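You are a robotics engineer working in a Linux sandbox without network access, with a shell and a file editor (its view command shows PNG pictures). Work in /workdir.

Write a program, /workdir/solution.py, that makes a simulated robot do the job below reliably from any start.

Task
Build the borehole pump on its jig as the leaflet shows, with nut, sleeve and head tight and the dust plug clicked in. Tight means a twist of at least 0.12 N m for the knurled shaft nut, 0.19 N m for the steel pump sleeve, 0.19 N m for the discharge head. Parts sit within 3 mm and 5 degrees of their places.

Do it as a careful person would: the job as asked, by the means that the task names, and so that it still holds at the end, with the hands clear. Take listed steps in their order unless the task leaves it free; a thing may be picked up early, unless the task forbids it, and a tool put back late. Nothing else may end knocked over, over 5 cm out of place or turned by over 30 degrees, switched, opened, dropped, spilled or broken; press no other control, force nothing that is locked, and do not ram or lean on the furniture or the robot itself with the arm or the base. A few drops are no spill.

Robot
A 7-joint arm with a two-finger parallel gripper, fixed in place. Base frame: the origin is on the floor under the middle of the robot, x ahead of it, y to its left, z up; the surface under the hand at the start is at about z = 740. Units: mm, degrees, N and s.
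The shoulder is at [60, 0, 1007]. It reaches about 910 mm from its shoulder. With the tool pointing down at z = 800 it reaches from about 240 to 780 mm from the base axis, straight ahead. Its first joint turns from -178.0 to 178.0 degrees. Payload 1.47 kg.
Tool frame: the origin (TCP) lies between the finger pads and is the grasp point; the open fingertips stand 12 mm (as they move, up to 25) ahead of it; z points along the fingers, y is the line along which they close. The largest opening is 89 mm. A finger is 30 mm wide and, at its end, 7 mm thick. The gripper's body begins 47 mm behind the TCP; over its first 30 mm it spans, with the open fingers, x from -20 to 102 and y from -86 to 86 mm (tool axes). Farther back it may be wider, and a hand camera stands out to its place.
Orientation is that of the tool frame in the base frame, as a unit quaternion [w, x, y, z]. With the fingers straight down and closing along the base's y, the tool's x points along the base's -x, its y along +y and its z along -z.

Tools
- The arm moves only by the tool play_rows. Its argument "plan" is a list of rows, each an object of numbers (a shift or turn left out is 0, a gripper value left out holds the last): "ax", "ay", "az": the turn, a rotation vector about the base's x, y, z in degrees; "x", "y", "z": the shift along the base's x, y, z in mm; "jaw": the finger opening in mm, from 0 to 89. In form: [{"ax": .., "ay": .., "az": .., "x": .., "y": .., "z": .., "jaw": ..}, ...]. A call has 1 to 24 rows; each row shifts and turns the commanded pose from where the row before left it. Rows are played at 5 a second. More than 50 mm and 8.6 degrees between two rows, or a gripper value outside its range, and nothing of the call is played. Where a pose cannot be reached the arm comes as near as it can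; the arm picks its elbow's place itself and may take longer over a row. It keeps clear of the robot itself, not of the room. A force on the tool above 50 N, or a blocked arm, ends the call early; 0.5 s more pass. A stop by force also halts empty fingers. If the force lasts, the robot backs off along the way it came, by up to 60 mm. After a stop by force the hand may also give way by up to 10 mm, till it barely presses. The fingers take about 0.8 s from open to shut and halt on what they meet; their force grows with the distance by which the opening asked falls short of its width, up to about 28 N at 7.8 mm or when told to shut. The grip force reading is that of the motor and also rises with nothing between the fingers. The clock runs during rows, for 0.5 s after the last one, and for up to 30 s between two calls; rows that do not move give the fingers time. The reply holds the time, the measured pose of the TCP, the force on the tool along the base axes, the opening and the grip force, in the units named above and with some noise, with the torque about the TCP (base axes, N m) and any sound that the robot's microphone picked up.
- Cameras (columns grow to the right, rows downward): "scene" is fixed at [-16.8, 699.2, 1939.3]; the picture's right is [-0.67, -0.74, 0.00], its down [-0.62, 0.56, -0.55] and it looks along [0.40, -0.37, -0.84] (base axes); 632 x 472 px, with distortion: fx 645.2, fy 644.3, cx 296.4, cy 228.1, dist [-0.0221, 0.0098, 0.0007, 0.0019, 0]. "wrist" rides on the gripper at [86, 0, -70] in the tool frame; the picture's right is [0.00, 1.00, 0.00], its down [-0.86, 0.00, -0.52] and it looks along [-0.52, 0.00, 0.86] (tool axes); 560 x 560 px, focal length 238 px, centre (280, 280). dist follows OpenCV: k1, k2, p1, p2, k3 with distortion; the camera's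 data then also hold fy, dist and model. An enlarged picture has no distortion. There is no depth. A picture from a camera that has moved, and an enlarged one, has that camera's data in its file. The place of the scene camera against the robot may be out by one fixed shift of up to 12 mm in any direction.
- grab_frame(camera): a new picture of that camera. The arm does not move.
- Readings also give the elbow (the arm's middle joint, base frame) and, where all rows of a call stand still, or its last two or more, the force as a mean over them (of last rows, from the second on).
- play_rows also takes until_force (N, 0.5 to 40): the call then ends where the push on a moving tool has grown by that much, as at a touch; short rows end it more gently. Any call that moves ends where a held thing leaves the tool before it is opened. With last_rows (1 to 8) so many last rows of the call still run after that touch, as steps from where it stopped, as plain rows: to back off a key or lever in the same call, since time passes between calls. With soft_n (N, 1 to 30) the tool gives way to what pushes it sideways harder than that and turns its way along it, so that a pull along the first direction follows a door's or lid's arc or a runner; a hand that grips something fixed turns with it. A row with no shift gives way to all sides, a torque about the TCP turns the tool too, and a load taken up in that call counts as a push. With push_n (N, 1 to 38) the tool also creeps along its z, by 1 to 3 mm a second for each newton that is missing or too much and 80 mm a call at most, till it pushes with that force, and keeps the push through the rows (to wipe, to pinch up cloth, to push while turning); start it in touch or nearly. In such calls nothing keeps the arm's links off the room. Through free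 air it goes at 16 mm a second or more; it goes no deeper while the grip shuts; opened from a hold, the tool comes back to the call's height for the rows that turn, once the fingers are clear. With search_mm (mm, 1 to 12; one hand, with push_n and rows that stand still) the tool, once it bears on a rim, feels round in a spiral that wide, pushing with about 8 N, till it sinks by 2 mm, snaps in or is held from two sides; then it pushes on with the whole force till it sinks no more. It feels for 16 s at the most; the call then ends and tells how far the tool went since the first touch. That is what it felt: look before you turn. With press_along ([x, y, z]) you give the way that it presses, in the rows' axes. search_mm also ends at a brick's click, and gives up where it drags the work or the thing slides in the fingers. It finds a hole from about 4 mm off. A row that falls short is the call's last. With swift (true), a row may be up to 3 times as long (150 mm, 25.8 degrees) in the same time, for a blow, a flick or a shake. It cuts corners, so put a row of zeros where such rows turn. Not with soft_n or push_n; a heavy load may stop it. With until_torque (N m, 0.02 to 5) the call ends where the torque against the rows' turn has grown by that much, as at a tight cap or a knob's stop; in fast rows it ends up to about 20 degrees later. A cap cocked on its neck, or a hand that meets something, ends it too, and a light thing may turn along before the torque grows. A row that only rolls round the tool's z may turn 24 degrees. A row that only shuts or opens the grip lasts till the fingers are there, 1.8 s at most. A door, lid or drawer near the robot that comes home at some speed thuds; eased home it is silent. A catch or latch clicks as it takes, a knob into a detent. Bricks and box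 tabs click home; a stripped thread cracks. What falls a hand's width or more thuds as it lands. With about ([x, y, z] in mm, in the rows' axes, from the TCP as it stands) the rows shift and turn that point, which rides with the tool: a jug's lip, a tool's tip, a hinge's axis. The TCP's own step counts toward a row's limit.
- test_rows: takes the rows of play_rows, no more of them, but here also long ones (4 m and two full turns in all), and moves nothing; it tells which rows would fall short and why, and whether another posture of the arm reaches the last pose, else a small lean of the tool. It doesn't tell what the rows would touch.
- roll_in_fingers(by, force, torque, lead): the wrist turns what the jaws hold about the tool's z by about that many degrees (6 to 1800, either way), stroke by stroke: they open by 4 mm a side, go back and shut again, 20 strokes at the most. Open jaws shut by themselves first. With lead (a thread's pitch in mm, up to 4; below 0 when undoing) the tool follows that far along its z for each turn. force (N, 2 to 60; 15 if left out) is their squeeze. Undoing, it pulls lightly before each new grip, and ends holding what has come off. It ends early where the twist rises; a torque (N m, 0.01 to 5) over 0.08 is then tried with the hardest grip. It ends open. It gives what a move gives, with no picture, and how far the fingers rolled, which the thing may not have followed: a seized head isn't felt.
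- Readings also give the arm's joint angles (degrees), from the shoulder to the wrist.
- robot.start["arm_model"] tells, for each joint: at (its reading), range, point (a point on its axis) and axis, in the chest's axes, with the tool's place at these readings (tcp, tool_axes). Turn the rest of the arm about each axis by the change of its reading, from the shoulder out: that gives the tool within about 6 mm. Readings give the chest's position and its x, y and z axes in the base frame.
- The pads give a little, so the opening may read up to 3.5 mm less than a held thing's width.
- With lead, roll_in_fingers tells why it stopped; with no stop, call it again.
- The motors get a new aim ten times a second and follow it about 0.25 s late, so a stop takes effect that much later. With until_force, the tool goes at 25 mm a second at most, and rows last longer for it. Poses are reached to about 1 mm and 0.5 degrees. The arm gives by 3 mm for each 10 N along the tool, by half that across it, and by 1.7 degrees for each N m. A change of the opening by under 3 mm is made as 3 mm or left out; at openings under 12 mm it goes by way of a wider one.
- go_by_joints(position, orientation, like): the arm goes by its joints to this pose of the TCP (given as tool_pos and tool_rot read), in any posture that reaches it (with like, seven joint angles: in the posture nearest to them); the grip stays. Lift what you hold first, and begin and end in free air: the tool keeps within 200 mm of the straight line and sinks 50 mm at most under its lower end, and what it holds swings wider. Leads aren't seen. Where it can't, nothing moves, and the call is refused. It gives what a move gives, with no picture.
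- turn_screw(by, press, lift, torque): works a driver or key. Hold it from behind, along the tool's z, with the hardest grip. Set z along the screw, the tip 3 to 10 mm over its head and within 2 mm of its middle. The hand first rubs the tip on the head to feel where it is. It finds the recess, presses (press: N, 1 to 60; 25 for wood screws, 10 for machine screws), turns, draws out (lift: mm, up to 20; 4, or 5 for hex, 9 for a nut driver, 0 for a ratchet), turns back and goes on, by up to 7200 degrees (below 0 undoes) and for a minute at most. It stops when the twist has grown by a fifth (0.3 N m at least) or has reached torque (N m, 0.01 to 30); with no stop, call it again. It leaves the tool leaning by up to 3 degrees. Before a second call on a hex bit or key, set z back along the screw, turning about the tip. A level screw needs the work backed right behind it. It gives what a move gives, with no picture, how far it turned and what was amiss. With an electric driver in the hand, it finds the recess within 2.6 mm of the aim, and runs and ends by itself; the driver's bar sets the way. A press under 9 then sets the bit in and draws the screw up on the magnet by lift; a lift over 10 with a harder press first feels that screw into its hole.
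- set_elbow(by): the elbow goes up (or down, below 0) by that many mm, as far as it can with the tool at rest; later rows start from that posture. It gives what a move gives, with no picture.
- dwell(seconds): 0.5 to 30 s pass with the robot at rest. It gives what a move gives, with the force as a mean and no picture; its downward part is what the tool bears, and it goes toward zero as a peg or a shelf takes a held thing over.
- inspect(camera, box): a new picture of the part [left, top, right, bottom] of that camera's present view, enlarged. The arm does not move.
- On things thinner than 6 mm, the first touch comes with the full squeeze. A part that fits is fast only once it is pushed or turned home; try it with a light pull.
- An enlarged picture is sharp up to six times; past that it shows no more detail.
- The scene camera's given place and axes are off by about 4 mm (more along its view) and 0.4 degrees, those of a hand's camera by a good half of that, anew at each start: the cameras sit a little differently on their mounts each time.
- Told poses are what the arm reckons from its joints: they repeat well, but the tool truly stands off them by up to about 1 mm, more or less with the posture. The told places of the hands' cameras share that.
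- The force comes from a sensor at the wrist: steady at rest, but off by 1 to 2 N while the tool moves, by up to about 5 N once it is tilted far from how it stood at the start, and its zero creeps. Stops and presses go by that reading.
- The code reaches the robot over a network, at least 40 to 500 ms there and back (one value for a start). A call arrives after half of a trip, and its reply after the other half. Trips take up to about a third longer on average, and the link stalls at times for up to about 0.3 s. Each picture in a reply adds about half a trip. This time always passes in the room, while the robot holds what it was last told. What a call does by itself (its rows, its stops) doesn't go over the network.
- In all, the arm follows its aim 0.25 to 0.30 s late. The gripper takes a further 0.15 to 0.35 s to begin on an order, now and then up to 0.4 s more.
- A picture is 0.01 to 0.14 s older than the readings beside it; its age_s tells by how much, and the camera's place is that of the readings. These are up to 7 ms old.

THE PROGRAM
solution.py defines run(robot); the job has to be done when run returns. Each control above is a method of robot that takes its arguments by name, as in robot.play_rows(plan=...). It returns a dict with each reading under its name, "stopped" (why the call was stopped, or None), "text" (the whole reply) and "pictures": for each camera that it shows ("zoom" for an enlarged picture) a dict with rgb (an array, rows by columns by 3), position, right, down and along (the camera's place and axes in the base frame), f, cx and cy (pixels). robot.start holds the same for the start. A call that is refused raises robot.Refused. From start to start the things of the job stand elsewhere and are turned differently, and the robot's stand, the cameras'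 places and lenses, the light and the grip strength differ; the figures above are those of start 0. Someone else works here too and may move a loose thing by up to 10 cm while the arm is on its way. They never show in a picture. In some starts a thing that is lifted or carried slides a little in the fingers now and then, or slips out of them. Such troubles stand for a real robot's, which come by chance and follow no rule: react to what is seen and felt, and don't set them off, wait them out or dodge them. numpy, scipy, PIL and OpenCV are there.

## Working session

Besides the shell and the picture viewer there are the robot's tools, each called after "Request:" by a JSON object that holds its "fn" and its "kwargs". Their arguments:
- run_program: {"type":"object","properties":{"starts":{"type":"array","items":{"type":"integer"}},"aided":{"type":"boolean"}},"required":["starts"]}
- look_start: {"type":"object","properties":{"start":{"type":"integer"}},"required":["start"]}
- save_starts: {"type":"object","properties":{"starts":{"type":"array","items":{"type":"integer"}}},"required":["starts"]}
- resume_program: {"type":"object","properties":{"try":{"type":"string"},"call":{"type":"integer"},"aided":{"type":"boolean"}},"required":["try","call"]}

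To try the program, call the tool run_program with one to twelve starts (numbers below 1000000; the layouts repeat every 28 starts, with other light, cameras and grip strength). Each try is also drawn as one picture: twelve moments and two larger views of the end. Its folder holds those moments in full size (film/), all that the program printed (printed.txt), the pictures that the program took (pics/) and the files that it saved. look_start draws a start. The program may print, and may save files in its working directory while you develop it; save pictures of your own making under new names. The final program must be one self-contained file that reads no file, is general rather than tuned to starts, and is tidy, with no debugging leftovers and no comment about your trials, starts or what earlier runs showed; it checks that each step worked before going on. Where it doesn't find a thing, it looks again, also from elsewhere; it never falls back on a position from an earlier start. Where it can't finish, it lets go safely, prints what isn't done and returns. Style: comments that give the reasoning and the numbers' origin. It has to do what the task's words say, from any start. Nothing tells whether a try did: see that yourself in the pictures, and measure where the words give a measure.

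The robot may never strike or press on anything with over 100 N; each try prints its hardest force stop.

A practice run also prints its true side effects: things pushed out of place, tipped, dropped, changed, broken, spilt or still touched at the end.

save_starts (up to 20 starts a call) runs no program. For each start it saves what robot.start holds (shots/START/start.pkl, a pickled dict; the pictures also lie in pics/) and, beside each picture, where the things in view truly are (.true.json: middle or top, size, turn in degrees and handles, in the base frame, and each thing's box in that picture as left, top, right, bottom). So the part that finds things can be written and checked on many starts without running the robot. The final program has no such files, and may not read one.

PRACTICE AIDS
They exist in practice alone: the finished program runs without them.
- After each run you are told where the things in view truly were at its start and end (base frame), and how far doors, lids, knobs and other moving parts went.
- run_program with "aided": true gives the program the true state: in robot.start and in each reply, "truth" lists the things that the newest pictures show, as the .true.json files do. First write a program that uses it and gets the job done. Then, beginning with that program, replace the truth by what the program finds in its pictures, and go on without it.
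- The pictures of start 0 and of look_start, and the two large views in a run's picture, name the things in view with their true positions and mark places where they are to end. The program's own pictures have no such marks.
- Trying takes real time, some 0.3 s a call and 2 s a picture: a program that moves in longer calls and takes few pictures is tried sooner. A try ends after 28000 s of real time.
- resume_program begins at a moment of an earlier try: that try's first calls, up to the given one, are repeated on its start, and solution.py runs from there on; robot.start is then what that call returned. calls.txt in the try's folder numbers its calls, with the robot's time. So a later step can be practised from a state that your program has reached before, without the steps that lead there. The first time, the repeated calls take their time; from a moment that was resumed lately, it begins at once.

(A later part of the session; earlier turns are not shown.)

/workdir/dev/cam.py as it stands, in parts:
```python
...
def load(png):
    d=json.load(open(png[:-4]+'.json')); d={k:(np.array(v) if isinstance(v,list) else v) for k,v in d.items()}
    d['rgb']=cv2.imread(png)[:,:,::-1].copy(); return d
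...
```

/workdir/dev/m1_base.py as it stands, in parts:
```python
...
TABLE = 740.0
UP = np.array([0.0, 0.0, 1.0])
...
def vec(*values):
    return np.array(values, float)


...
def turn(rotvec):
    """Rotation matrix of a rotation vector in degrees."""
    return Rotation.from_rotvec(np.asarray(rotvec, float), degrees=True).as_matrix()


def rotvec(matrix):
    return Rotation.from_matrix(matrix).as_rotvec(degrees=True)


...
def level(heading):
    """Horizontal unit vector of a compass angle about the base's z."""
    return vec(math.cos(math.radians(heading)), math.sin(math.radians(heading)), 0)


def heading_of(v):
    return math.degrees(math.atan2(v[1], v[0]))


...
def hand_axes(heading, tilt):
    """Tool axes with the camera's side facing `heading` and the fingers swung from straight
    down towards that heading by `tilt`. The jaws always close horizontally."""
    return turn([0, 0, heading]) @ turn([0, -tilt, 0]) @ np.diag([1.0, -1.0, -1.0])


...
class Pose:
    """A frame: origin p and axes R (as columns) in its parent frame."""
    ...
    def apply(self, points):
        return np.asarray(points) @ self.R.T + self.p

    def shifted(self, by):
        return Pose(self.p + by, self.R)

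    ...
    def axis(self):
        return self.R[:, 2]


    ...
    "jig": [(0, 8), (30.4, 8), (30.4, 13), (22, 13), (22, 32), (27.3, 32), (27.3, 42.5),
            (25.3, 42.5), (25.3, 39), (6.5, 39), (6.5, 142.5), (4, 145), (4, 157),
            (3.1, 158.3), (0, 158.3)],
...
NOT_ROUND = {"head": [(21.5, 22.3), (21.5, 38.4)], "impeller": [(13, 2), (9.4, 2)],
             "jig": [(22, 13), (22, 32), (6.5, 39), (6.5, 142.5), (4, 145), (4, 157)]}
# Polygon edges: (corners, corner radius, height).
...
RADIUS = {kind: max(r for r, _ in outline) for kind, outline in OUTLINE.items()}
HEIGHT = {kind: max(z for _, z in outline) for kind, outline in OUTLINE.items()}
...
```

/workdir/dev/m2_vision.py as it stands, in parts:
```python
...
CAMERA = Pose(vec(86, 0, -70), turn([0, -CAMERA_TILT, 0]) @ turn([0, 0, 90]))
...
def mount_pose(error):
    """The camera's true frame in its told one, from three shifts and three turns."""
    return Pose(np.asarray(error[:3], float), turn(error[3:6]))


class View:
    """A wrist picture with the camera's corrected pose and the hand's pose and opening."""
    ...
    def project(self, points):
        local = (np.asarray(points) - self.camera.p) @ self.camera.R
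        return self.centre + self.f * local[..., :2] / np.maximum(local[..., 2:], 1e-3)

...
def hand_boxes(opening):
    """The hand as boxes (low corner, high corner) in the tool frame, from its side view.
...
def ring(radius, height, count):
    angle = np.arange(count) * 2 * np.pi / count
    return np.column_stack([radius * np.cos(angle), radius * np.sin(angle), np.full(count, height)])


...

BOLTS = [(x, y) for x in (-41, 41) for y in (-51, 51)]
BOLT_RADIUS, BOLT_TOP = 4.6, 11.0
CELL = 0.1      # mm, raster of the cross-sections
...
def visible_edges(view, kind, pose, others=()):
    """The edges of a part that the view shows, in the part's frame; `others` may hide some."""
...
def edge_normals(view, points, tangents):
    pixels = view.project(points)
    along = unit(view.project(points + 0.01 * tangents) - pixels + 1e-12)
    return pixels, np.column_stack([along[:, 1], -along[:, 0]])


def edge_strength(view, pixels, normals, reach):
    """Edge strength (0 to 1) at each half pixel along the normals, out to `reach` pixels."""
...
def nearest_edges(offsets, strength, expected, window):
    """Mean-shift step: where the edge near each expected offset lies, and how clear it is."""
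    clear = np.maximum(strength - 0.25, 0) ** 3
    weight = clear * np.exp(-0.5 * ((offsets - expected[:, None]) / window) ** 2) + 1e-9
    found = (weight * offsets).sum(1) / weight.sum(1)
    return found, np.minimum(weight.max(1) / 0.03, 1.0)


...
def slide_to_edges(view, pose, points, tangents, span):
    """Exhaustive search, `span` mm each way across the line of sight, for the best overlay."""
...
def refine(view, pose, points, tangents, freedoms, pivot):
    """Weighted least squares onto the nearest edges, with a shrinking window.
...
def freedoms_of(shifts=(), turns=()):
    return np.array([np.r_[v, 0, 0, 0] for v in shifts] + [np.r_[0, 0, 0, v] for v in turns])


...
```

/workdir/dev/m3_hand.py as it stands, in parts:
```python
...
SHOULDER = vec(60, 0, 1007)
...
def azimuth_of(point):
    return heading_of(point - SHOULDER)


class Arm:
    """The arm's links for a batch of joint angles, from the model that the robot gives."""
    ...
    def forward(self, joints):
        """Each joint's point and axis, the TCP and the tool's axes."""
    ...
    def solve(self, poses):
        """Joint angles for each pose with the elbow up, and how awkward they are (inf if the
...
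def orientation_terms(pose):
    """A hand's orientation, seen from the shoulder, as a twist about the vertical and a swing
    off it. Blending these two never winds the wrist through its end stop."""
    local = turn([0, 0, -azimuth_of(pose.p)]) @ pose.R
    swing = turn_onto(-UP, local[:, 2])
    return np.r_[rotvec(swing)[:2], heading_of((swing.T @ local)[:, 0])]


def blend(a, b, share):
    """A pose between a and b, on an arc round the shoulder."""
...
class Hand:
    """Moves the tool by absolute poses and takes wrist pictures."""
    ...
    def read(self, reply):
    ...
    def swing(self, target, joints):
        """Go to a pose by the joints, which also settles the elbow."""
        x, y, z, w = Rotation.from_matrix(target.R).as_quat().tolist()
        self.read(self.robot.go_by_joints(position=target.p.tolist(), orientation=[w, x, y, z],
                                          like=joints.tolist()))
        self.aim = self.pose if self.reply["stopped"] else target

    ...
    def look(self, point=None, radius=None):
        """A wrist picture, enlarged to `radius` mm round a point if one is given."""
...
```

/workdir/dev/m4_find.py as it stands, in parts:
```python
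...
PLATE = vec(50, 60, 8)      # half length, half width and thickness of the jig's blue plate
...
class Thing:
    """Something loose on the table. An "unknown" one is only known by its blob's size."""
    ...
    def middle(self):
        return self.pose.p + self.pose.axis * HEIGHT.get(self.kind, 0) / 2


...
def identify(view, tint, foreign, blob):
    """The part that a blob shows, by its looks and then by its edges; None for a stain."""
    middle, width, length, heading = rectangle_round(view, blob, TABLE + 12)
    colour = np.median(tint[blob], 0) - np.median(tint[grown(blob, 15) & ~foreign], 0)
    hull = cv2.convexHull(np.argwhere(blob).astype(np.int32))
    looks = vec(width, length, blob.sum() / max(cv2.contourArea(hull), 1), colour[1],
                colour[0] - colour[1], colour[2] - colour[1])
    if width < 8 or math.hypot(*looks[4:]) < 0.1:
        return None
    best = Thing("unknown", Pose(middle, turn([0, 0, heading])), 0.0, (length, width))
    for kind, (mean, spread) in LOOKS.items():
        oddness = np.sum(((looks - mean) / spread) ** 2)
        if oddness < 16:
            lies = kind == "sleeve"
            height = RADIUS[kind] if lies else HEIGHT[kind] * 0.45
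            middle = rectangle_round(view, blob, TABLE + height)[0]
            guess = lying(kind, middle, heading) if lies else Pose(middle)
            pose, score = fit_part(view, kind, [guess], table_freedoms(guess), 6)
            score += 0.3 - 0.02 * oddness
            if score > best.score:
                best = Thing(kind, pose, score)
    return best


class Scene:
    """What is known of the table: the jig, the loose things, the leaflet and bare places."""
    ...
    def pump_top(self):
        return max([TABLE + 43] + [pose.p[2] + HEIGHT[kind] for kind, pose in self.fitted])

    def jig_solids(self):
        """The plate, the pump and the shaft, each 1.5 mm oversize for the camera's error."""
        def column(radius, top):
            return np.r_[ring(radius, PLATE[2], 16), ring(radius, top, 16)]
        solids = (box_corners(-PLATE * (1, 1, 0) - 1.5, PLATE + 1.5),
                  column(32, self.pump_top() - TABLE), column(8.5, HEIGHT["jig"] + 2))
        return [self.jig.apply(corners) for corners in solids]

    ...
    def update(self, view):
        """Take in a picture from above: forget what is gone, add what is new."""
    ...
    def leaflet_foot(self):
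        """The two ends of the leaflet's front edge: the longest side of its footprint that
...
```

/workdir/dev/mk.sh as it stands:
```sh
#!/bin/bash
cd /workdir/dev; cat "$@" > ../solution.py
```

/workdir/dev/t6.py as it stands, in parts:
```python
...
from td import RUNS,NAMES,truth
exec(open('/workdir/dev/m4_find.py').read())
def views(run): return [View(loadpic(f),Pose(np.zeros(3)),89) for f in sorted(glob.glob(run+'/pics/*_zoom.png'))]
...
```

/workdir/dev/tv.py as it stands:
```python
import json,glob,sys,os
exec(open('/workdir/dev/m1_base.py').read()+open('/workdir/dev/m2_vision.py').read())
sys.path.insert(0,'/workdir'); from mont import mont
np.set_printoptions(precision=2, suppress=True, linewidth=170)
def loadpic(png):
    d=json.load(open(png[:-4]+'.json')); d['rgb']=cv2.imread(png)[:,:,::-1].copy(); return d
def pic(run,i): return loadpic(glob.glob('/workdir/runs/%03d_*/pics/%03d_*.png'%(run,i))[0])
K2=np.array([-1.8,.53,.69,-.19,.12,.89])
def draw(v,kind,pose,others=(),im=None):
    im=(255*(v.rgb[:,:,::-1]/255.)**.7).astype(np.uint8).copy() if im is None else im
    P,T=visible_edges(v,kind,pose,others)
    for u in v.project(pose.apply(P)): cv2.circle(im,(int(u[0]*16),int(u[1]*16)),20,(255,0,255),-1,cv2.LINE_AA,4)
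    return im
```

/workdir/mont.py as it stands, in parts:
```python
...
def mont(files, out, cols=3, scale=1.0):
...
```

View /tmp/a.png

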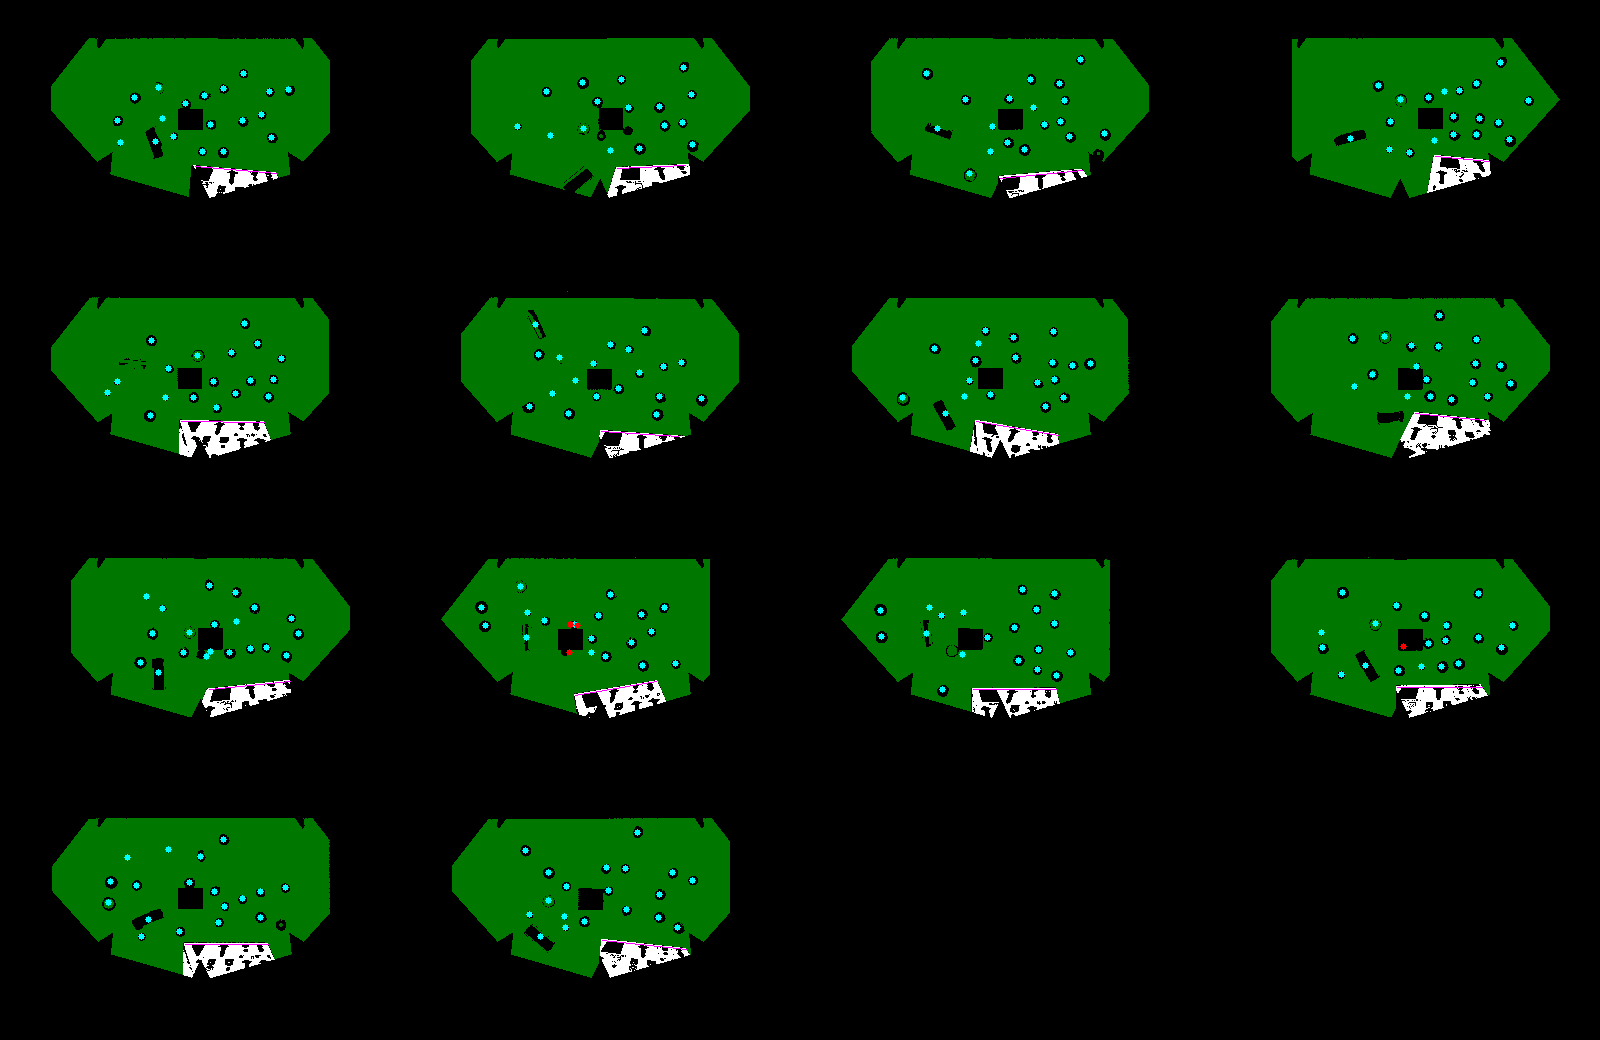

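```bash
cd /workdir/dev; python3 - <<'E'
s=open('m4_find.py').read()
s=s.replace('''            if score > best.score:
                best = Thing(kind, pose, score)''','''            if score > max(best.score, 0.4):
                best = Thing(kind, pose, score)''')
s=s.replace('''each 1.5 mm oversize for the camera's error."""''','''each 2 mm oversize for blur and the camera's error."""''').replace("-PLATE * (1, 1, 0) - 1.5, PLATE + 1.5)","-PLATE * (1, 1, 0) - 2, PLATE + 2)").replace("column(32, self","column(32.5, self").replace("column(8.5, HEIGHT","column(9, HEIGHT")
open('m4_find.py','w').write(s)
s=open('m1_base.py').read()
s=s.replace("(25.3, 42.5), (25.3, 39), (6.5, 39), (6.5, 142.5), (4, 145)","(25.3, 42.5), (25.3, 39), (6, 39), (6, 142.5), (4, 145)")
s=s.replace('''"jig": [(22, 13), (22, 32), (6.5, 39), (6.5, 142.5), (4, 145), (4, 157)]}''','''"jig": [(22, 13), (22, 32), (6, 39)]}''')
open('m1_base.py','w').write(s)
s=open('m2_vision.py').read()
s=s.replace("(-41, 41) for y in (-51, 51)","(-40.7, 40.7) for y in (-50.8, 50.8)").replace("4.6, 11.0","4.6, 10.5")
open('m2_vision.py','w').write(s)
E
cat > m5_plan.py <<'E'
# --------------------------------------------------------------------------------------
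# Keeping clear of things
# --------------------------------------------------------------------------------------

AMPLE = 40.0        # mm; more room than this is not told apart


@dataclass
class Block:
    """An obstacle: a column on a rectangle of half sizes `half`, widened by `rounding`.
    Fingers pass a `fitting` one by design, so only the rest of the hand has to avoid it."""
    foot: Pose
    top: float
    half: tuple = (0.0, 0.0)
    rounding: float = 0.0
    fitting: bool = False

    def distance(self, points):
        outside = np.abs((points - self.foot.p) @ self.foot.R[:, :2]) - self.half
        beside = np.linalg.norm(np.maximum(outside, 0), axis=1) + np.minimum(outside.max(1), 0) \
            - self.rounding
        above = points[:, 2] - self.top
        return np.where((beside > 0) & (above > 0), np.hypot(beside, above), np.maximum(beside, above))


def block_of(thing):
    foot = Pose(vec(*thing.middle[:2], TABLE))
    if thing.kind == "unknown":
        # Nothing here is taller than it is long.
        return Block(thing.pose, TABLE + min(thing.size[0], 62), np.divide(thing.size, 2))
    radius, height = RADIUS[thing.kind], HEIGHT[thing.kind]
    if abs(thing.pose.axis[2]) > 0.9:
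        return Block(foot, TABLE + height, rounding=radius)
    return Block(Pose(foot.p, turn([0, 0, heading_of(thing.pose.axis)])), TABLE + 2 * radius,
                 (height / 2, radius))


def blocks_of(scene, without=None):
    """Everything on the table as obstacles."""
    blocks = [block_of(thing) for thing in scene.things if thing is not without]
    if scene.jig:
        blocks += [Block(scene.jig, TABLE + BOLT_TOP, PLATE[:2]),
                   Block(scene.jig, scene.pump_top(), rounding=30.5),
                   Block(scene.jig, TABLE + HEIGHT["jig"], rounding=7)]
    ends = scene.leaflet_foot()
    if ends is not None:
        # The leaflet is 270 mm high and leans back by 33 degrees; these steps enclose it.
        along = ends[1] - ends[0]
        edge = Pose(vec(*ends.mean(0), TABLE), turn([0, 0, heading_of(along) - 90]))
        back = np.sign(edge.R[:, 0] @ (edge.p - SHOULDER))
        for step in range(8):
            depth = 340 - 20 * step
            blocks.append(Block(edge * Pose(vec(back * (335 - depth / 2), 0, 0)), TABLE + 35 * (step + 1),
                                (depth / 2, np.linalg.norm(along) / 2 + 15)))
    return blocks


@lru_cache(maxsize=None)
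def hand_points(opening):
    """Points on the hand's surface, the room each needs, and which belong to the fingers."""
    points, is_finger = [], []
    for index, (low, high) in enumerate(hand_boxes(opening)):
        spacing = 7 if index < 4 else 14
        grid = np.stack(np.meshgrid(*(np.linspace(a, b, math.ceil((b - a) / spacing) + 1)
                                      for a, b in zip(low, high))), -1).reshape(-1, 3)
        points.append(grid[np.any((grid == low) | (grid == high), axis=1)])
        is_finger += [index < 4] * len(points[-1])
    # The fingers' shape is known to a millimetre or two, the rest of the hand less well.
    return np.concatenate(points), np.where(is_finger, 2.0, 6.0), np.array(is_finger)


def room_for(arm, joints, opening, blocks, load=None):
    """For each posture, the least spare room of the hand, the forearm and a held part."""
    links, axes, tcp, tool = arm.forward(joints)
    local, needed, is_finger = hand_points(round(opening))
    if load is not None:
        local, needed = np.r_[local, load], np.r_[needed, np.full(len(load), 2.0)]
        is_finger = np.r_[is_finger, np.ones(len(load), bool)]
    # Wrist and forearm are under 100 mm thick: a chain of balls, with 10 mm to spare.
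    balls = [tcp - tool[:, :, 2] * back for back in (165, 205, 247)] \
        + [links[:, 4] - axes[:, 4] * back for back in range(0, 340, 45)]
    points = np.concatenate([local @ tool.transpose(0, 2, 1) + tcp[:, None], np.stack(balls, 1)], 1)
    needed, is_finger = np.r_[needed, np.full(len(balls), 60.0)], np.r_[is_finger, [False] * len(balls)]
    lowest = points[..., 2] - needed
    room = np.minimum(np.where(is_finger, lowest + 1, lowest) - TABLE + AMPLE * is_finger, AMPLE)
    room[is_finger & (points[..., 2] < TABLE + 1.5)] = -1
    for block in blocks:
        reach = math.hypot(*block.half) + block.rounding + AMPLE + needed
        near = (lowest < block.top + AMPLE) & (np.abs(points[..., 0] - block.foot.p[0]) < reach) \
            & (np.abs(points[..., 1] - block.foot.p[1]) < reach) & ~(is_finger & block.fitting)
        room[near] = np.minimum(room[near], block.distance(points[near]) - needed[np.nonzero(near)[1]])
    return room.min(1)


def rate(arm, poses, opening, blocks, lift):
    """The cost of working at each pose, coming down from `lift` mm above; inf if it can't be."""
    joints, awkward = arm.solve(poses + [pose.shifted(lift * UP) for pose in poses])
    cost = np.maximum(awkward[:len(poses)], awkward[len(poses):])
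    reached = np.isfinite(cost)
    if reached.any():
        room = room_for(arm, joints[:len(poses)][reached], opening, blocks)
        cost[reached] += np.where(room > 0, 12 * np.exp(-np.maximum(room, 0) / 5), np.inf)
    return cost


def route(arm, start, goal, opening, blocks, load):
    """A way from one pose to another: up, across in short swings of the joints, and down.

    Returns the poses at the height of travel with their joint angles, for the lowest height
    that leaves ample room, or None. Far poses are drawn in where the arm can't rise over them."""
    def raised(pose, height):
        trials = [Pose(vec(*pose.p[:2], max(pose.p[2], height)) - inward * level(azimuth_of(pose.p)),
                       pose.R) for inward in range(0, 200, 25)]
        awkward = arm.solve(trials)[1]
        return trials[np.argmin(awkward + np.arange(len(trials)))] if np.isfinite(awkward).any() else None

    best, best_room = None, 5.0
    for height in (900, 960, 1010, 1060, 1110, 1160):
        first, last = raised(start, height), raised(goal, height)
        if first is None or last is None:
            continue
        # Swings this short keep the tool well within the bounds that go_by_joints accepts.
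        count = math.ceil(max(np.linalg.norm(last.p - first.p) / 420, 1e-9,
                              abs(orientation_terms(last)[2] - orientation_terms(first)[2]) / 110))
        stops = [blend(first, last, i / count) for i in range(count + 1)]
        ramps = [blend(a, b, share) for a, b in ((start, first), (goal, last))
                 for share in (0.25, 0.5, 0.75)]
        joints, awkward = arm.solve(stops + ramps)
        if not np.isfinite(awkward).all():
            continue
        swings = np.concatenate([np.linspace(a, b, 12) for a, b in zip(joints, joints[1:count + 1])])
        room = room_for(arm, np.r_[swings, joints[count + 1:]], opening, blocks, load)
        if room[len(swings):].min() > 0 and room[:len(swings)].min() > best_room:
            best, best_room = (stops, joints[:count + 1]), room[:len(swings)].min()
            if best_room > AMPLE - 5:
                break
    return best


E
cat > m6_cal.py <<'E'
# --------------------------------------------------------------------------------------
# Calibrating the wrist camera on the jig
# --------------------------------------------------------------------------------------

def match_jig(view, jig):
    """Model points of the jig with the picture's edge (pixel, normal, weight) for each."""
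    points, tangents = visible_edges(view, "jig", jig)
    pose, _ = slide_to_edges(view, jig, points, tangents, 5)
    # Any rigid change may be needed to lie on the picture; the bundle decides what it means.
    freedoms = freedoms_of(shifts=np.eye(3) * 2, turns=np.diag([0.5, 0.5, 1.0]))
    pose = refine(view, pose, points, tangents, freedoms, float(points[:, 2].mean()))
    pixels, normals = edge_normals(view, pose.apply(points), tangents @ pose.R.T)
    found, weight = nearest_edges(*edge_strength(view, pixels, normals, 5), np.zeros(len(points)), 1.3)
    return points, pixels + normals * found[:, None], normals, weight


def jig_pose(terms):
    return Pose(terms[:3], turn([0, 0, terms[3]]))


def adjust_bundle(views, matches, jig):
    """The camera mount and the jig's pose that explain all views best, and the error in mm."""
    def misfits(terms):
        mount, pose = mount_pose(terms[:6]), jig_pose(terms[6:])
        for view, (points, pixels, normals, weight) in zip(views, matches):
            view.camera = view.told * mount
            world = pose.apply(points)
            size = np.linalg.norm(world - view.camera.p, axis=1) / view.f
            yield np.sum((view.project(world) - pixels) * normals, 1) * size, weight / (weight.sum() + 20)

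    def residuals(terms):
        # A view counts like a dozen independent edges good to 0.3 mm, the arm's own error.
        # The priors are the mount's stated errors and the table's height.
        priors = np.r_[terms[:3] / 2.5, terms[3:6] / 0.5, (terms[8] - TABLE) / 1.5]
        return np.concatenate([miss * np.sqrt(12 * share) / 0.3 for miss, share in misfits(terms)]
                              + [priors])

    terms = least_squares(residuals, np.r_[np.zeros(6), jig.p, heading_of(jig.R[:, 0])]).x
    errors = [math.sqrt(np.sum(miss ** 2 * share)) for miss, share in misfits(terms)]
    return mount_pose(terms[:6]), jig_pose(terms[6:]), np.array(errors)


E
cat > m7_job.py <<'E'
# --------------------------------------------------------------------------------------
# The job
# --------------------------------------------------------------------------------------

class Trouble(Exception):
    """A step went wrong, in a way that another attempt may mend."""


# Where the camera hovers to survey the table: (distance from the shoulder, azimuth).
SURVEY = [(560, 0), (560, 22), (560, -22), (560, -48), (360, -45), (360, 0), (360, 45), (560, 48),
          (740, 48), (740, 26), (740, 4), (740, -20), (740, -44)]
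# Views of the jig for calibration: (heading off the azimuth, tilt, TCP height over the shaft).
JIG_VIEWS = [(0, 20, 150), (100, 25, 90), (-100, 25, 90), (-120, 0, 45), (0, 0, 45), (120, 0, 45),
             (100, 47, 50), (50, 47, 50), (-50, 47, 50), (-100, 47, 50)]


class Builder:
    def __init__(self, robot):
        self.robot = robot
        self.arm, self.hand, self.scene = Arm(robot.start), Hand(robot), Scene()
        self.held = None        # (kind, pose in the tool frame) of the part in the fingers

    # Moving about

    def load_points(self):
        if self.held is None:
            return None
        kind, pose = self.held
        return pose.apply(np.concatenate([ring(RADIUS[kind], height, 16)
                                          for height in np.linspace(0, HEIGHT[kind], 4)]))

    def move(self, *targets, **options):
        """A move through free air; a stop means that something was met."""
        stopped = self.hand.move(*targets, **options)
        if stopped:
            raise Trouble(f"the move stopped: {stopped}")

    def travel(self, goal, without=None):
        way = route(self.arm, self.hand.aim, goal, self.hand.opening,
                    blocks_of(self.scene, without), self.load_points())
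        if way is None:
            raise Trouble("no free way")
        stops, joints = way
        if np.linalg.norm(stops[0].p - self.hand.aim.p) > 1:
            self.move(stops[0])
        for stop, posture in zip(stops[1:], joints[1:]):
            try:
                self.hand.swing(stop, posture)
            except self.robot.Refused:
                self.move(stop)
            if self.hand.reply["stopped"]:
                raise Trouble(f"the swing stopped: {self.hand.reply['stopped']}")
        if np.linalg.norm(goal.p - self.hand.aim.p) > 1:
            self.move(goal)

    # Looking

    def look_down(self, point, height=410):
        """A picture of half a metre of table from straight above, or as nearly as the arm reaches.
        The hand tilts by 15 degrees only, so that its fingers stay at the picture's rim."""
        azimuth = azimuth_of(point)
        radius = np.clip(np.linalg.norm((point - SHOULDER)[:2]), 340, 740)
        axes = hand_axes(azimuth, 15)
        camera = vec(*SHOULDER[:2], TABLE + height) + radius * level(azimuth)
        self.travel(Pose(camera - axes @ CAMERA.p, axes))
        return self.hand.look(vec(*point[:2], TABLE), 0.6 * height)

    def survey_points(self):
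        return [SHOULDER + radius * level(azimuth) for radius, azimuth in SURVEY]

    def find_jig(self):
        for height in (410, 470):
            for point in self.survey_points():
                self.scene.find_jig(self.look_down(point, height))
                if self.scene.jig:
                    return
        raise Trouble("the jig was not found")

    def calibrate(self):
        """The camera sits millimetres off its told place, more than the fits allow. Views of
        the jig from all round and from near and far give both its true mount and the jig."""
        views, matches = [], []
        for heading, tilt, height in JIG_VIEWS:
            jig = self.scene.jig
            tip = jig.p + HEIGHT["jig"] * UP
            self.travel(Pose(tip + height * UP, hand_axes(azimuth_of(tip) + heading, tilt)))
            for point, radius in ((jig.p + 20 * UP, 75), (tip - 8 * UP, 20))[:1 if height > 60 else 2]:
                views.append(self.hand.look(point, radius))
                matches.append(match_jig(views[-1], self.scene.jig))
                self.hand.mount, self.scene.jig, _ = adjust_bundle(views, matches, self.scene.jig)
        matches = [match_jig(view, self.scene.jig) for view in views]
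        self.hand.mount, self.scene.jig, errors = adjust_bundle(views, matches, self.scene.jig)
        print('cal', self.hand.mount.p, rotvec(self.hand.mount.R), self.scene.jig.p, heading_of(self.scene.jig.R[:, 0]), errors)  # DBG

    def survey(self):
        for point in [self.scene.jig.p] + self.survey_points()[1:]:
            self.scene.update(self.look_down(point))


E
cat > p3.py <<'E'
import pickle,time,collections
np.set_printoptions(precision=2, suppress=True, linewidth=170)
def run(robot):
    b=Builder(robot); t=time.process_time(); b.find_jig(); b.calibrate(); print(b.hand.reply['t'],time.process_time()-t); b.survey(); sc=b.scene
    c=collections.Counter(th.kind for th in sc.things)
    print(len(sc.things),{k:n for k,n in c.items() if n!=(4 if k in('bowl','impeller','diffuser') else 1) or k=='unknown'},b.hand.reply['t'],time.process_time()-t)
    pickle.dump(dict(mount=(b.hand.mount.p,b.hand.mount.R),jig=(sc.jig.p,sc.jig.R),things=[(t.kind,t.pose.p,t.pose.R,t.score,t.size) for t in sc.things],bare=sc.bare,paper=sc.paper,start={k:v for k,v in robot.start.items() if k!='pictures'}),open('state.pkl','wb'))
E
./mk.sh m[1-7]*.py p3.py
```

```text
(no output)
```

Request:
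{"fn": "run_program", "kwargs": {"starts": [2,34]}}

```text
start 2: the program crashed; ended at 0 s after 0 calls; force stops 0; side effects: none; picture: runs/013_start2/film.png
truly, at the start (base frame, mm): suction screen middle [436.0, -210.0, 749.0], turned -39.0 degrees; stage bowl middle [517.0, -71.0, 749.0], turned 144.0 degrees; stage impeller middle [753.0, 9.0, 752.0], turned 134.0 degrees; stage diffuser middle [603.0, 213.0, 747.0], turned 169.0 degrees; stage bowl middle [477.0, 23.0, 749.0], turned -27.0 degrees; stage impeller middle [572.0, 308.0, 752.0], turned -68.0 degrees; stage diffuser middle [618.0, 53.0, 747.0], turned 101.0 degrees; stage bowl middle [450.0, 443.0, 749.0], turned -63.0 degrees; stage impeller middle [365.0, 214.0, 752.0], turned 125.0 degrees; stage diffuser middle [757.0, 117.0, 747.0], turned -96.0 degrees; stage bowl middle [442.0, 119.0, 749.0], turned 103.0 degrees; stage impeller middle [457.0, 348.0, 752.0], turned 135.0 degrees; stage diffuser middle [685.0, 357.0, 747.0], turned 169.0 degrees; valve seat middle [599.0, -410.0, 755.0], turned 133.0 degrees; valve poppet middle [712.0, -398.0, 752.0], turned -169.0 degrees; knurled shaft nut middle [592.0, -188.0, 746.0], turned -10.0 degrees
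truly, at the end (base frame, mm): suction screen middle [436.0, -210.0, 749.0], turned -39.0 degrees; stage bowl middle [517.0, -71.0, 749.0], turned 144.0 degrees; stage impeller middle [753.0, 9.0, 752.0], turned 134.0 degrees; stage diffuser middle [603.0, 213.0, 747.0], turned 169.0 degrees; stage bowl middle [477.0, 23.0, 749.0], turned -27.0 degrees; stage impeller middle [572.0, 308.0, 752.0], turned -68.0 degrees; stage diffuser middle [618.0, 53.0, 747.0], turned 101.0 degrees; stage bowl middle [450.0, 443.0, 749.0], turned -63.0 degrees; stage impeller middle [365.0, 214.0, 752.0], turned 125.0 degrees; stage diffuser middle [757.0, 117.0, 747.0], turned -96.0 degrees; stage bowl middle [442.0, 119.0, 749.0], turned 103.0 degrees; stage impeller middle [457.0, 348.0, 752.0], turned 135.0 degrees; stage diffuser middle [685.0, 357.0, 747.0], turned 169.0 degrees; valve seat middle [599.0, -410.0, 755.0], turned 133.0 degrees; valve poppet middle [712.0, -398.0, 752.0], turned -169.0 degrees; knurled shaft nut middle [592.0, -188.0, 746.0], turned -10.0 degrees
Traceback (most recent call last):
  File "solution.py", line 1053, in run
    b=Builder(robot); t=time.process_time(); b.find_jig(); b.calibrate(); print(b.hand.reply['t'],time.process_time()-t); b.survey(); sc=b.scene
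                                             ~~~~~~~~~~^^
  File "solution.py", line 1024, in find_jig
    self.scene.find_jig(self.look_down(point, height))
                        ~~~~~~~~~~~~~~^^^^^^^^^^^^^^^
  File "solution.py", line 1015, in look_down
    self.travel(Pose(camera - axes @ CAMERA.p, axes))
    ~~~~~~~~~~~^^^^^^^^^^^^^^^^^^^^^^^^^^^^^^^^^^^^^^
  File "solution.py", line 992, in travel
    raise Trouble("no free way")
<run_path>.Trouble: no free way

start 34: the program ran to its end; ended at 87 s after 64 calls; force stops 0; side effects: none; picture: runs/013_start34/film.png
truly, at the start (base frame, mm): suction screen middle [695.0, -489.0, 749.0], turned 139.0 degrees; stage bowl middle [618.0, 192.0, 749.0], turned 86.0 degrees; stage impeller middle [358.0, -72.0, 752.0], turned -170.0 degrees; stage diffuser middle [390.0, 68.0, 747.0], turned 49.0 degrees; stage bowl middle [516.0, 269.0, 749.0], turned 153.0 degrees; stage impeller middle [360.0, 270.0, 752.0], turned 161.0 degrees; stage diffuser middle [492.0, 80.0, 747.0], turned -124.0 degrees; stage bowl middle [528.0, 366.0, 749.0], turned -25.0 degrees; stage impeller middle [679.0, -46.0, 752.0], turned 148.0 degrees; stage diffuser middle [737.0, 229.0, 747.0], turned -33.0 degrees; stage bowl middle [519.0, 454.0, 749.0], turned -76.0 degrees; stage impeller middle [600.0, 278.0, 752.0], turned -76.0 degrees; stage diffuser middle [689.0, 324.0, 747.0], turned 157.0 degrees; valve seat middle [446.0, -330.0, 755.0], turned 114.0 degrees; valve poppet middle [421.0, -107.0, 752.0], turned -19.0 degrees; knurled shaft nut middle [686.0, -179.0, 746.0], turned -90.0 degrees
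truly, at the end (base frame, mm): suction screen middle [695.0, -489.0, 749.0], turned 139.0 degrees; stage bowl middle [618.0, 192.0, 749.0], turned 86.0 degrees; stage impeller middle [358.0, -72.0, 752.0], turned -170.0 degrees; stage diffuser middle [390.0, 68.0, 747.0], turned 49.0 degrees; stage bowl middle [516.0, 269.0, 749.0], turned 153.0 degrees; stage impeller middle [360.0, 270.0, 752.0], turned 161.0 degrees; stage diffuser middle [492.0, 80.0, 747.0], turned -124.0 degrees; stage bowl middle [528.0, 366.0, 749.0], turned -25.0 degrees; stage impeller middle [679.0, -46.0, 752.0], turned 148.0 degrees; stage diffuser middle [737.0, 229.0, 747.0], turned -33.0 degrees; stage bowl middle [519.0, 454.0, 749.0], turned -76.0 degrees; stage impeller middle [600.0, 278.0, 752.0], turned -76.0 degrees; stage diffuser middle [689.0, 324.0, 747.0], turned 157.0 degrees; valve seat middle [446.0, -330.0, 755.0], turned 114.0 degrees; valve poppet middle [421.0, -107.0, 752.0], turned -19.0 degrees; knurled shaft nut middle [686.0, -179.0, 746.0], turned -90.0 degrees
cal [-0.84 -2.37 -8.35] [ 0.04 -0.12  0.1 ] [594.71 -49.85 737.87] 0.10507027006199811 [0.18 0.13 0.19 0.17 0.21 0.19 0.15 0.14 0.13 0.17 0.15 0.2  0.17 0.13 0.19 0.15 0.16]
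49.8 2.11309565
19 {} 86.2 4.701745213000001
```

```bash
cd /workdir/dev; cat > t7.py <<'E'
from tv import *
import pickle
for m in ('m3_hand','m4_find','m5_plan','m6_cal'): exec(open('/workdir/dev/%s.py'%m).read())
run=sys.argv[1]
S=pickle.load(open(run+'/state.pkl','rb')); mount=Pose(*S['mount']); jig=Pose(*S['jig'])
fs=sorted(glob.glob(run+'/pics/*_zoom.png'))[-13-17:-13]
views=[View(loadpic(f),mount,89) for f in fs]
matches=[match_jig(v,jig) for v in views]
f0=[v.f for v in views]
def solve(zs,fs):
    def mis(t):
        mount, pose = mount_pose(t[:6]), jig_pose(t[6:])
        for view,f, (points, pixels, normals, weight) in zip(views,f0, matches):
            view.camera = view.told * mount; view.f=f*(1+t[10]/100)
            world = pose.apply(points)
            size = np.linalg.norm(world - view.camera.p, axis=1) / view.f
            yield np.sum((view.project(world) - pixels) * normals, 1) * size, weight / (weight.sum() + 20)
    def res(t): return np.concatenate([m*np.sqrt(12*s)/.3 for m,s in mis(t)]+[t[:3]/10,t[3:6]/2,[(t[8]-TABLE)/zs,t[10]/fs]])
    r=least_squares(res,np.r_[np.zeros(6),jig.p,0,0]); print(zs,fs,r.x,r.cost, np.sqrt(np.diag(np.linalg.inv(r.jac.T@r.jac))))
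for zs in (5,.01):
    for fs in (.001,3): solve(zs,fs)
for v,f in zip(views,f0): v.f=f; v.camera=v.told*mount
mont([draw(v,'jig',jig) for v in [views[i] for i in (0,3,4,5,6,9,10,12)]],'/tmp/a.png',4,.85)
E
python3 t7.py ../runs/013_start34; python3 -c "
import json,glob
for f in sorted(glob.glob('../shots/*/pics/000_wrist.json')): d=json.load(open(f)); print(d['f'],d.get('dist'),end='; ')"
```

```text
5 0.001 [ -0.84  -2.4   -8.38   0.04  -0.12   0.1  594.71 -49.85 737.84   0.1   -0.  ] 32.09321885869268 [0.13 0.16 0.13 0.03 0.03 0.03 0.03 0.03 0.15 0.08 0.  ]
5 3 [ -0.84  -2.38  -8.27   0.04  -0.12   0.1  594.71 -49.85 737.85   0.1   -0.04] 32.08462884550112 [0.13 0.21 0.82 0.04 0.03 0.03 0.03 0.03 0.15 0.08 0.31]
0.01 0.001 [ -0.81  -1.1   -7.94   0.22  -0.12   0.1  594.68 -49.84 739.99   0.11  -0.  ] 142.56699833629884 [0.13 0.13 0.12 0.03 0.03 0.03 0.03 0.03 0.01 0.08 0.  ]
0.01 3 [ -0.8   -0.63  -4.07   0.31  -0.13   0.1  594.7  -49.84 739.99   0.11  -1.5 ] 128.76304177555932 [0.12 0.16 0.74 0.03 0.03 0.03 0.03 0.03 0.01 0.08 0.28]
238.4 None; 238.4 None; 238.4 None; 238.4 None; 238.4 None; 238.4 None; 238.4 None; 238.4 None; 238.4 None; 238.4 None; 238.4 None; 238.4 None; 238.4 None; 238.4 None; 
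```

View /tmp/a.png

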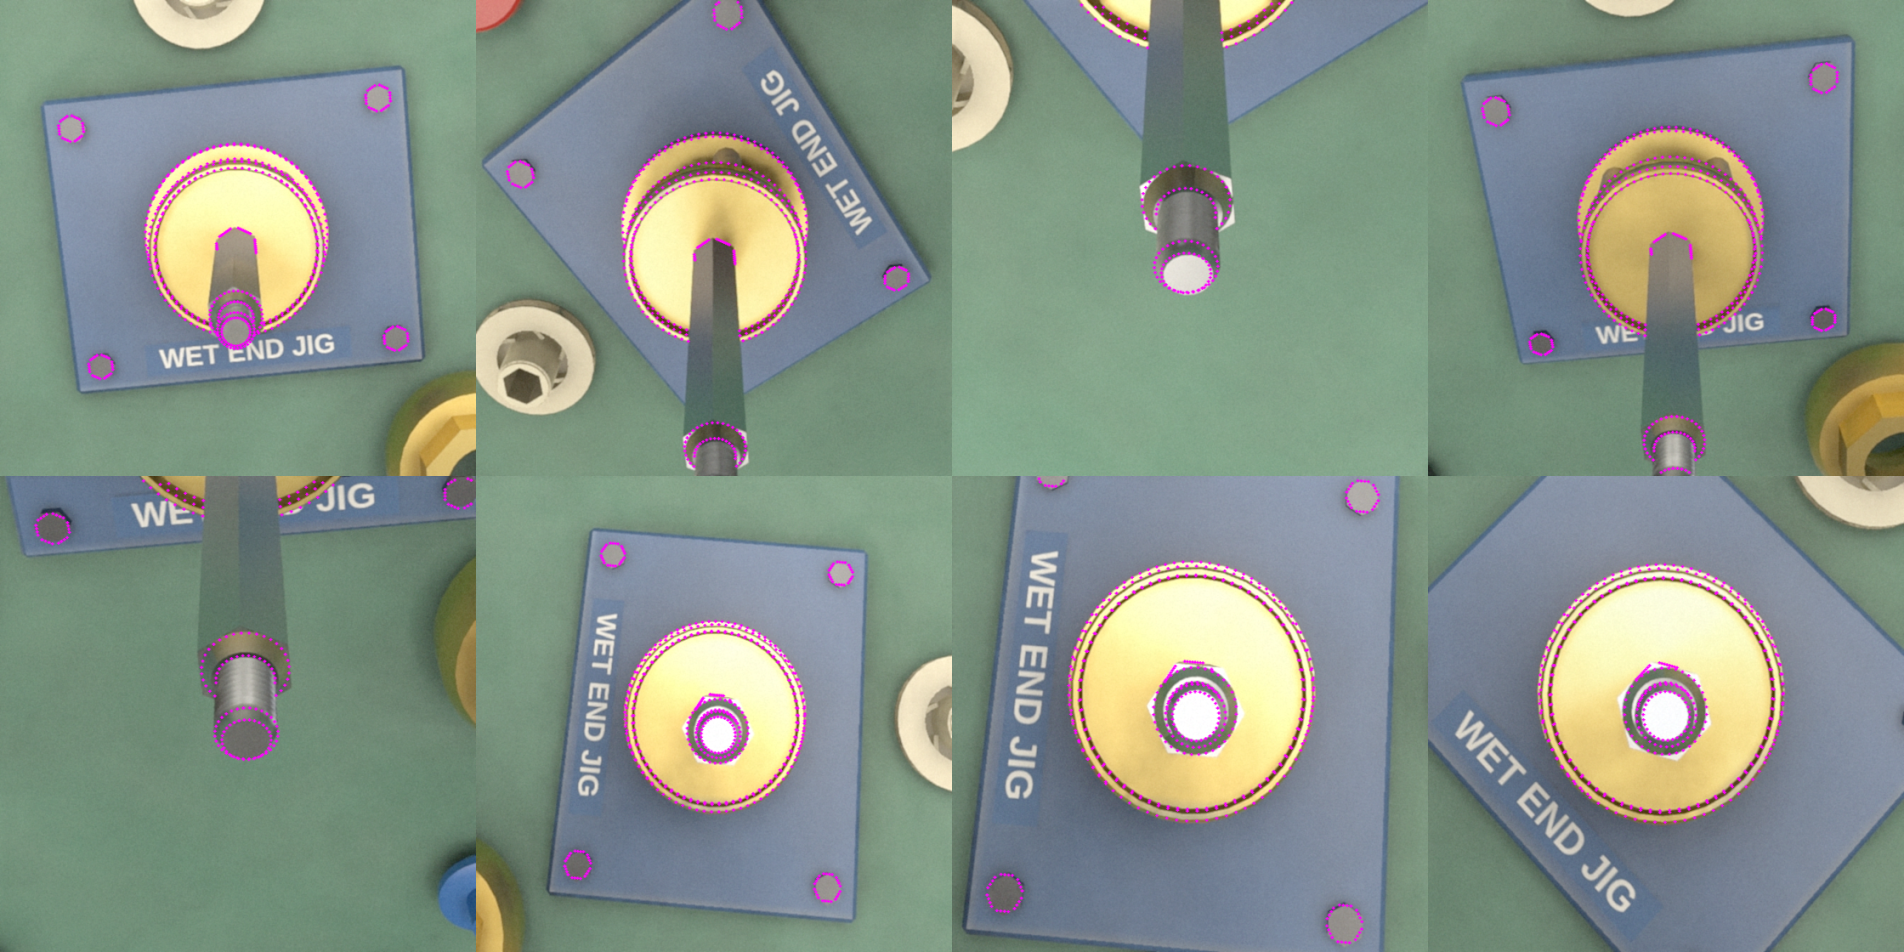

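```bash
cd /workdir/dev; python3 - <<'E'
s=open('m5_plan.py').read()
s=s.replace("def route(arm, start, goal, opening, blocks, load):","def route(arm, start, start_joints, goal, opening, blocks, load):")
s=s.replace('''        first, last = raised(start, height), raised(goal, height)
''','''        first = start if start.p[2] >= height else raised(start, height)
        last = goal if goal.p[2] >= height else raised(goal, height)
''')
s=s.replace('''        ramps = [blend(a, b, share) for a, b in ((start, first), (goal, last))
                 for share in (0.25, 0.5, 0.75)]
        joints, awkward = arm.solve(stops + ramps)
''','''        ramps = [blend(low, high, share) for low, high in ((start, first), (goal, last))
                 for share in (0.25, 0.5, 0.75) if low is not high]
        joints, awkward = arm.solve(stops + ramps)
        if first is start:
            joints[0], awkward[0] = start_joints, 0
''')
s=s.replace("if room[len(swings):].min() > 0 and","if np.all(room[len(swings):] > 0) and")
open('m5_plan.py','w').write(s)
s=open('m7_job.py').read()
s=s.replace("route(self.arm, self.hand.aim, goal,","route(self.arm, self.hand.aim, self.hand.joints, goal,")
open('m7_job.py','w').write(s)
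s=open('m6_cal.py').read()
s=s.replace("terms[:3] / 2.5, terms[3:6] / 0.5","terms[:3] / (2.5, 2.5, 5), terms[3:6] / 0.5")
open('m6_cal.py','w').write(s)
E
./mk.sh m[1-7]*.py p3.py
```

```text
(no output)
```

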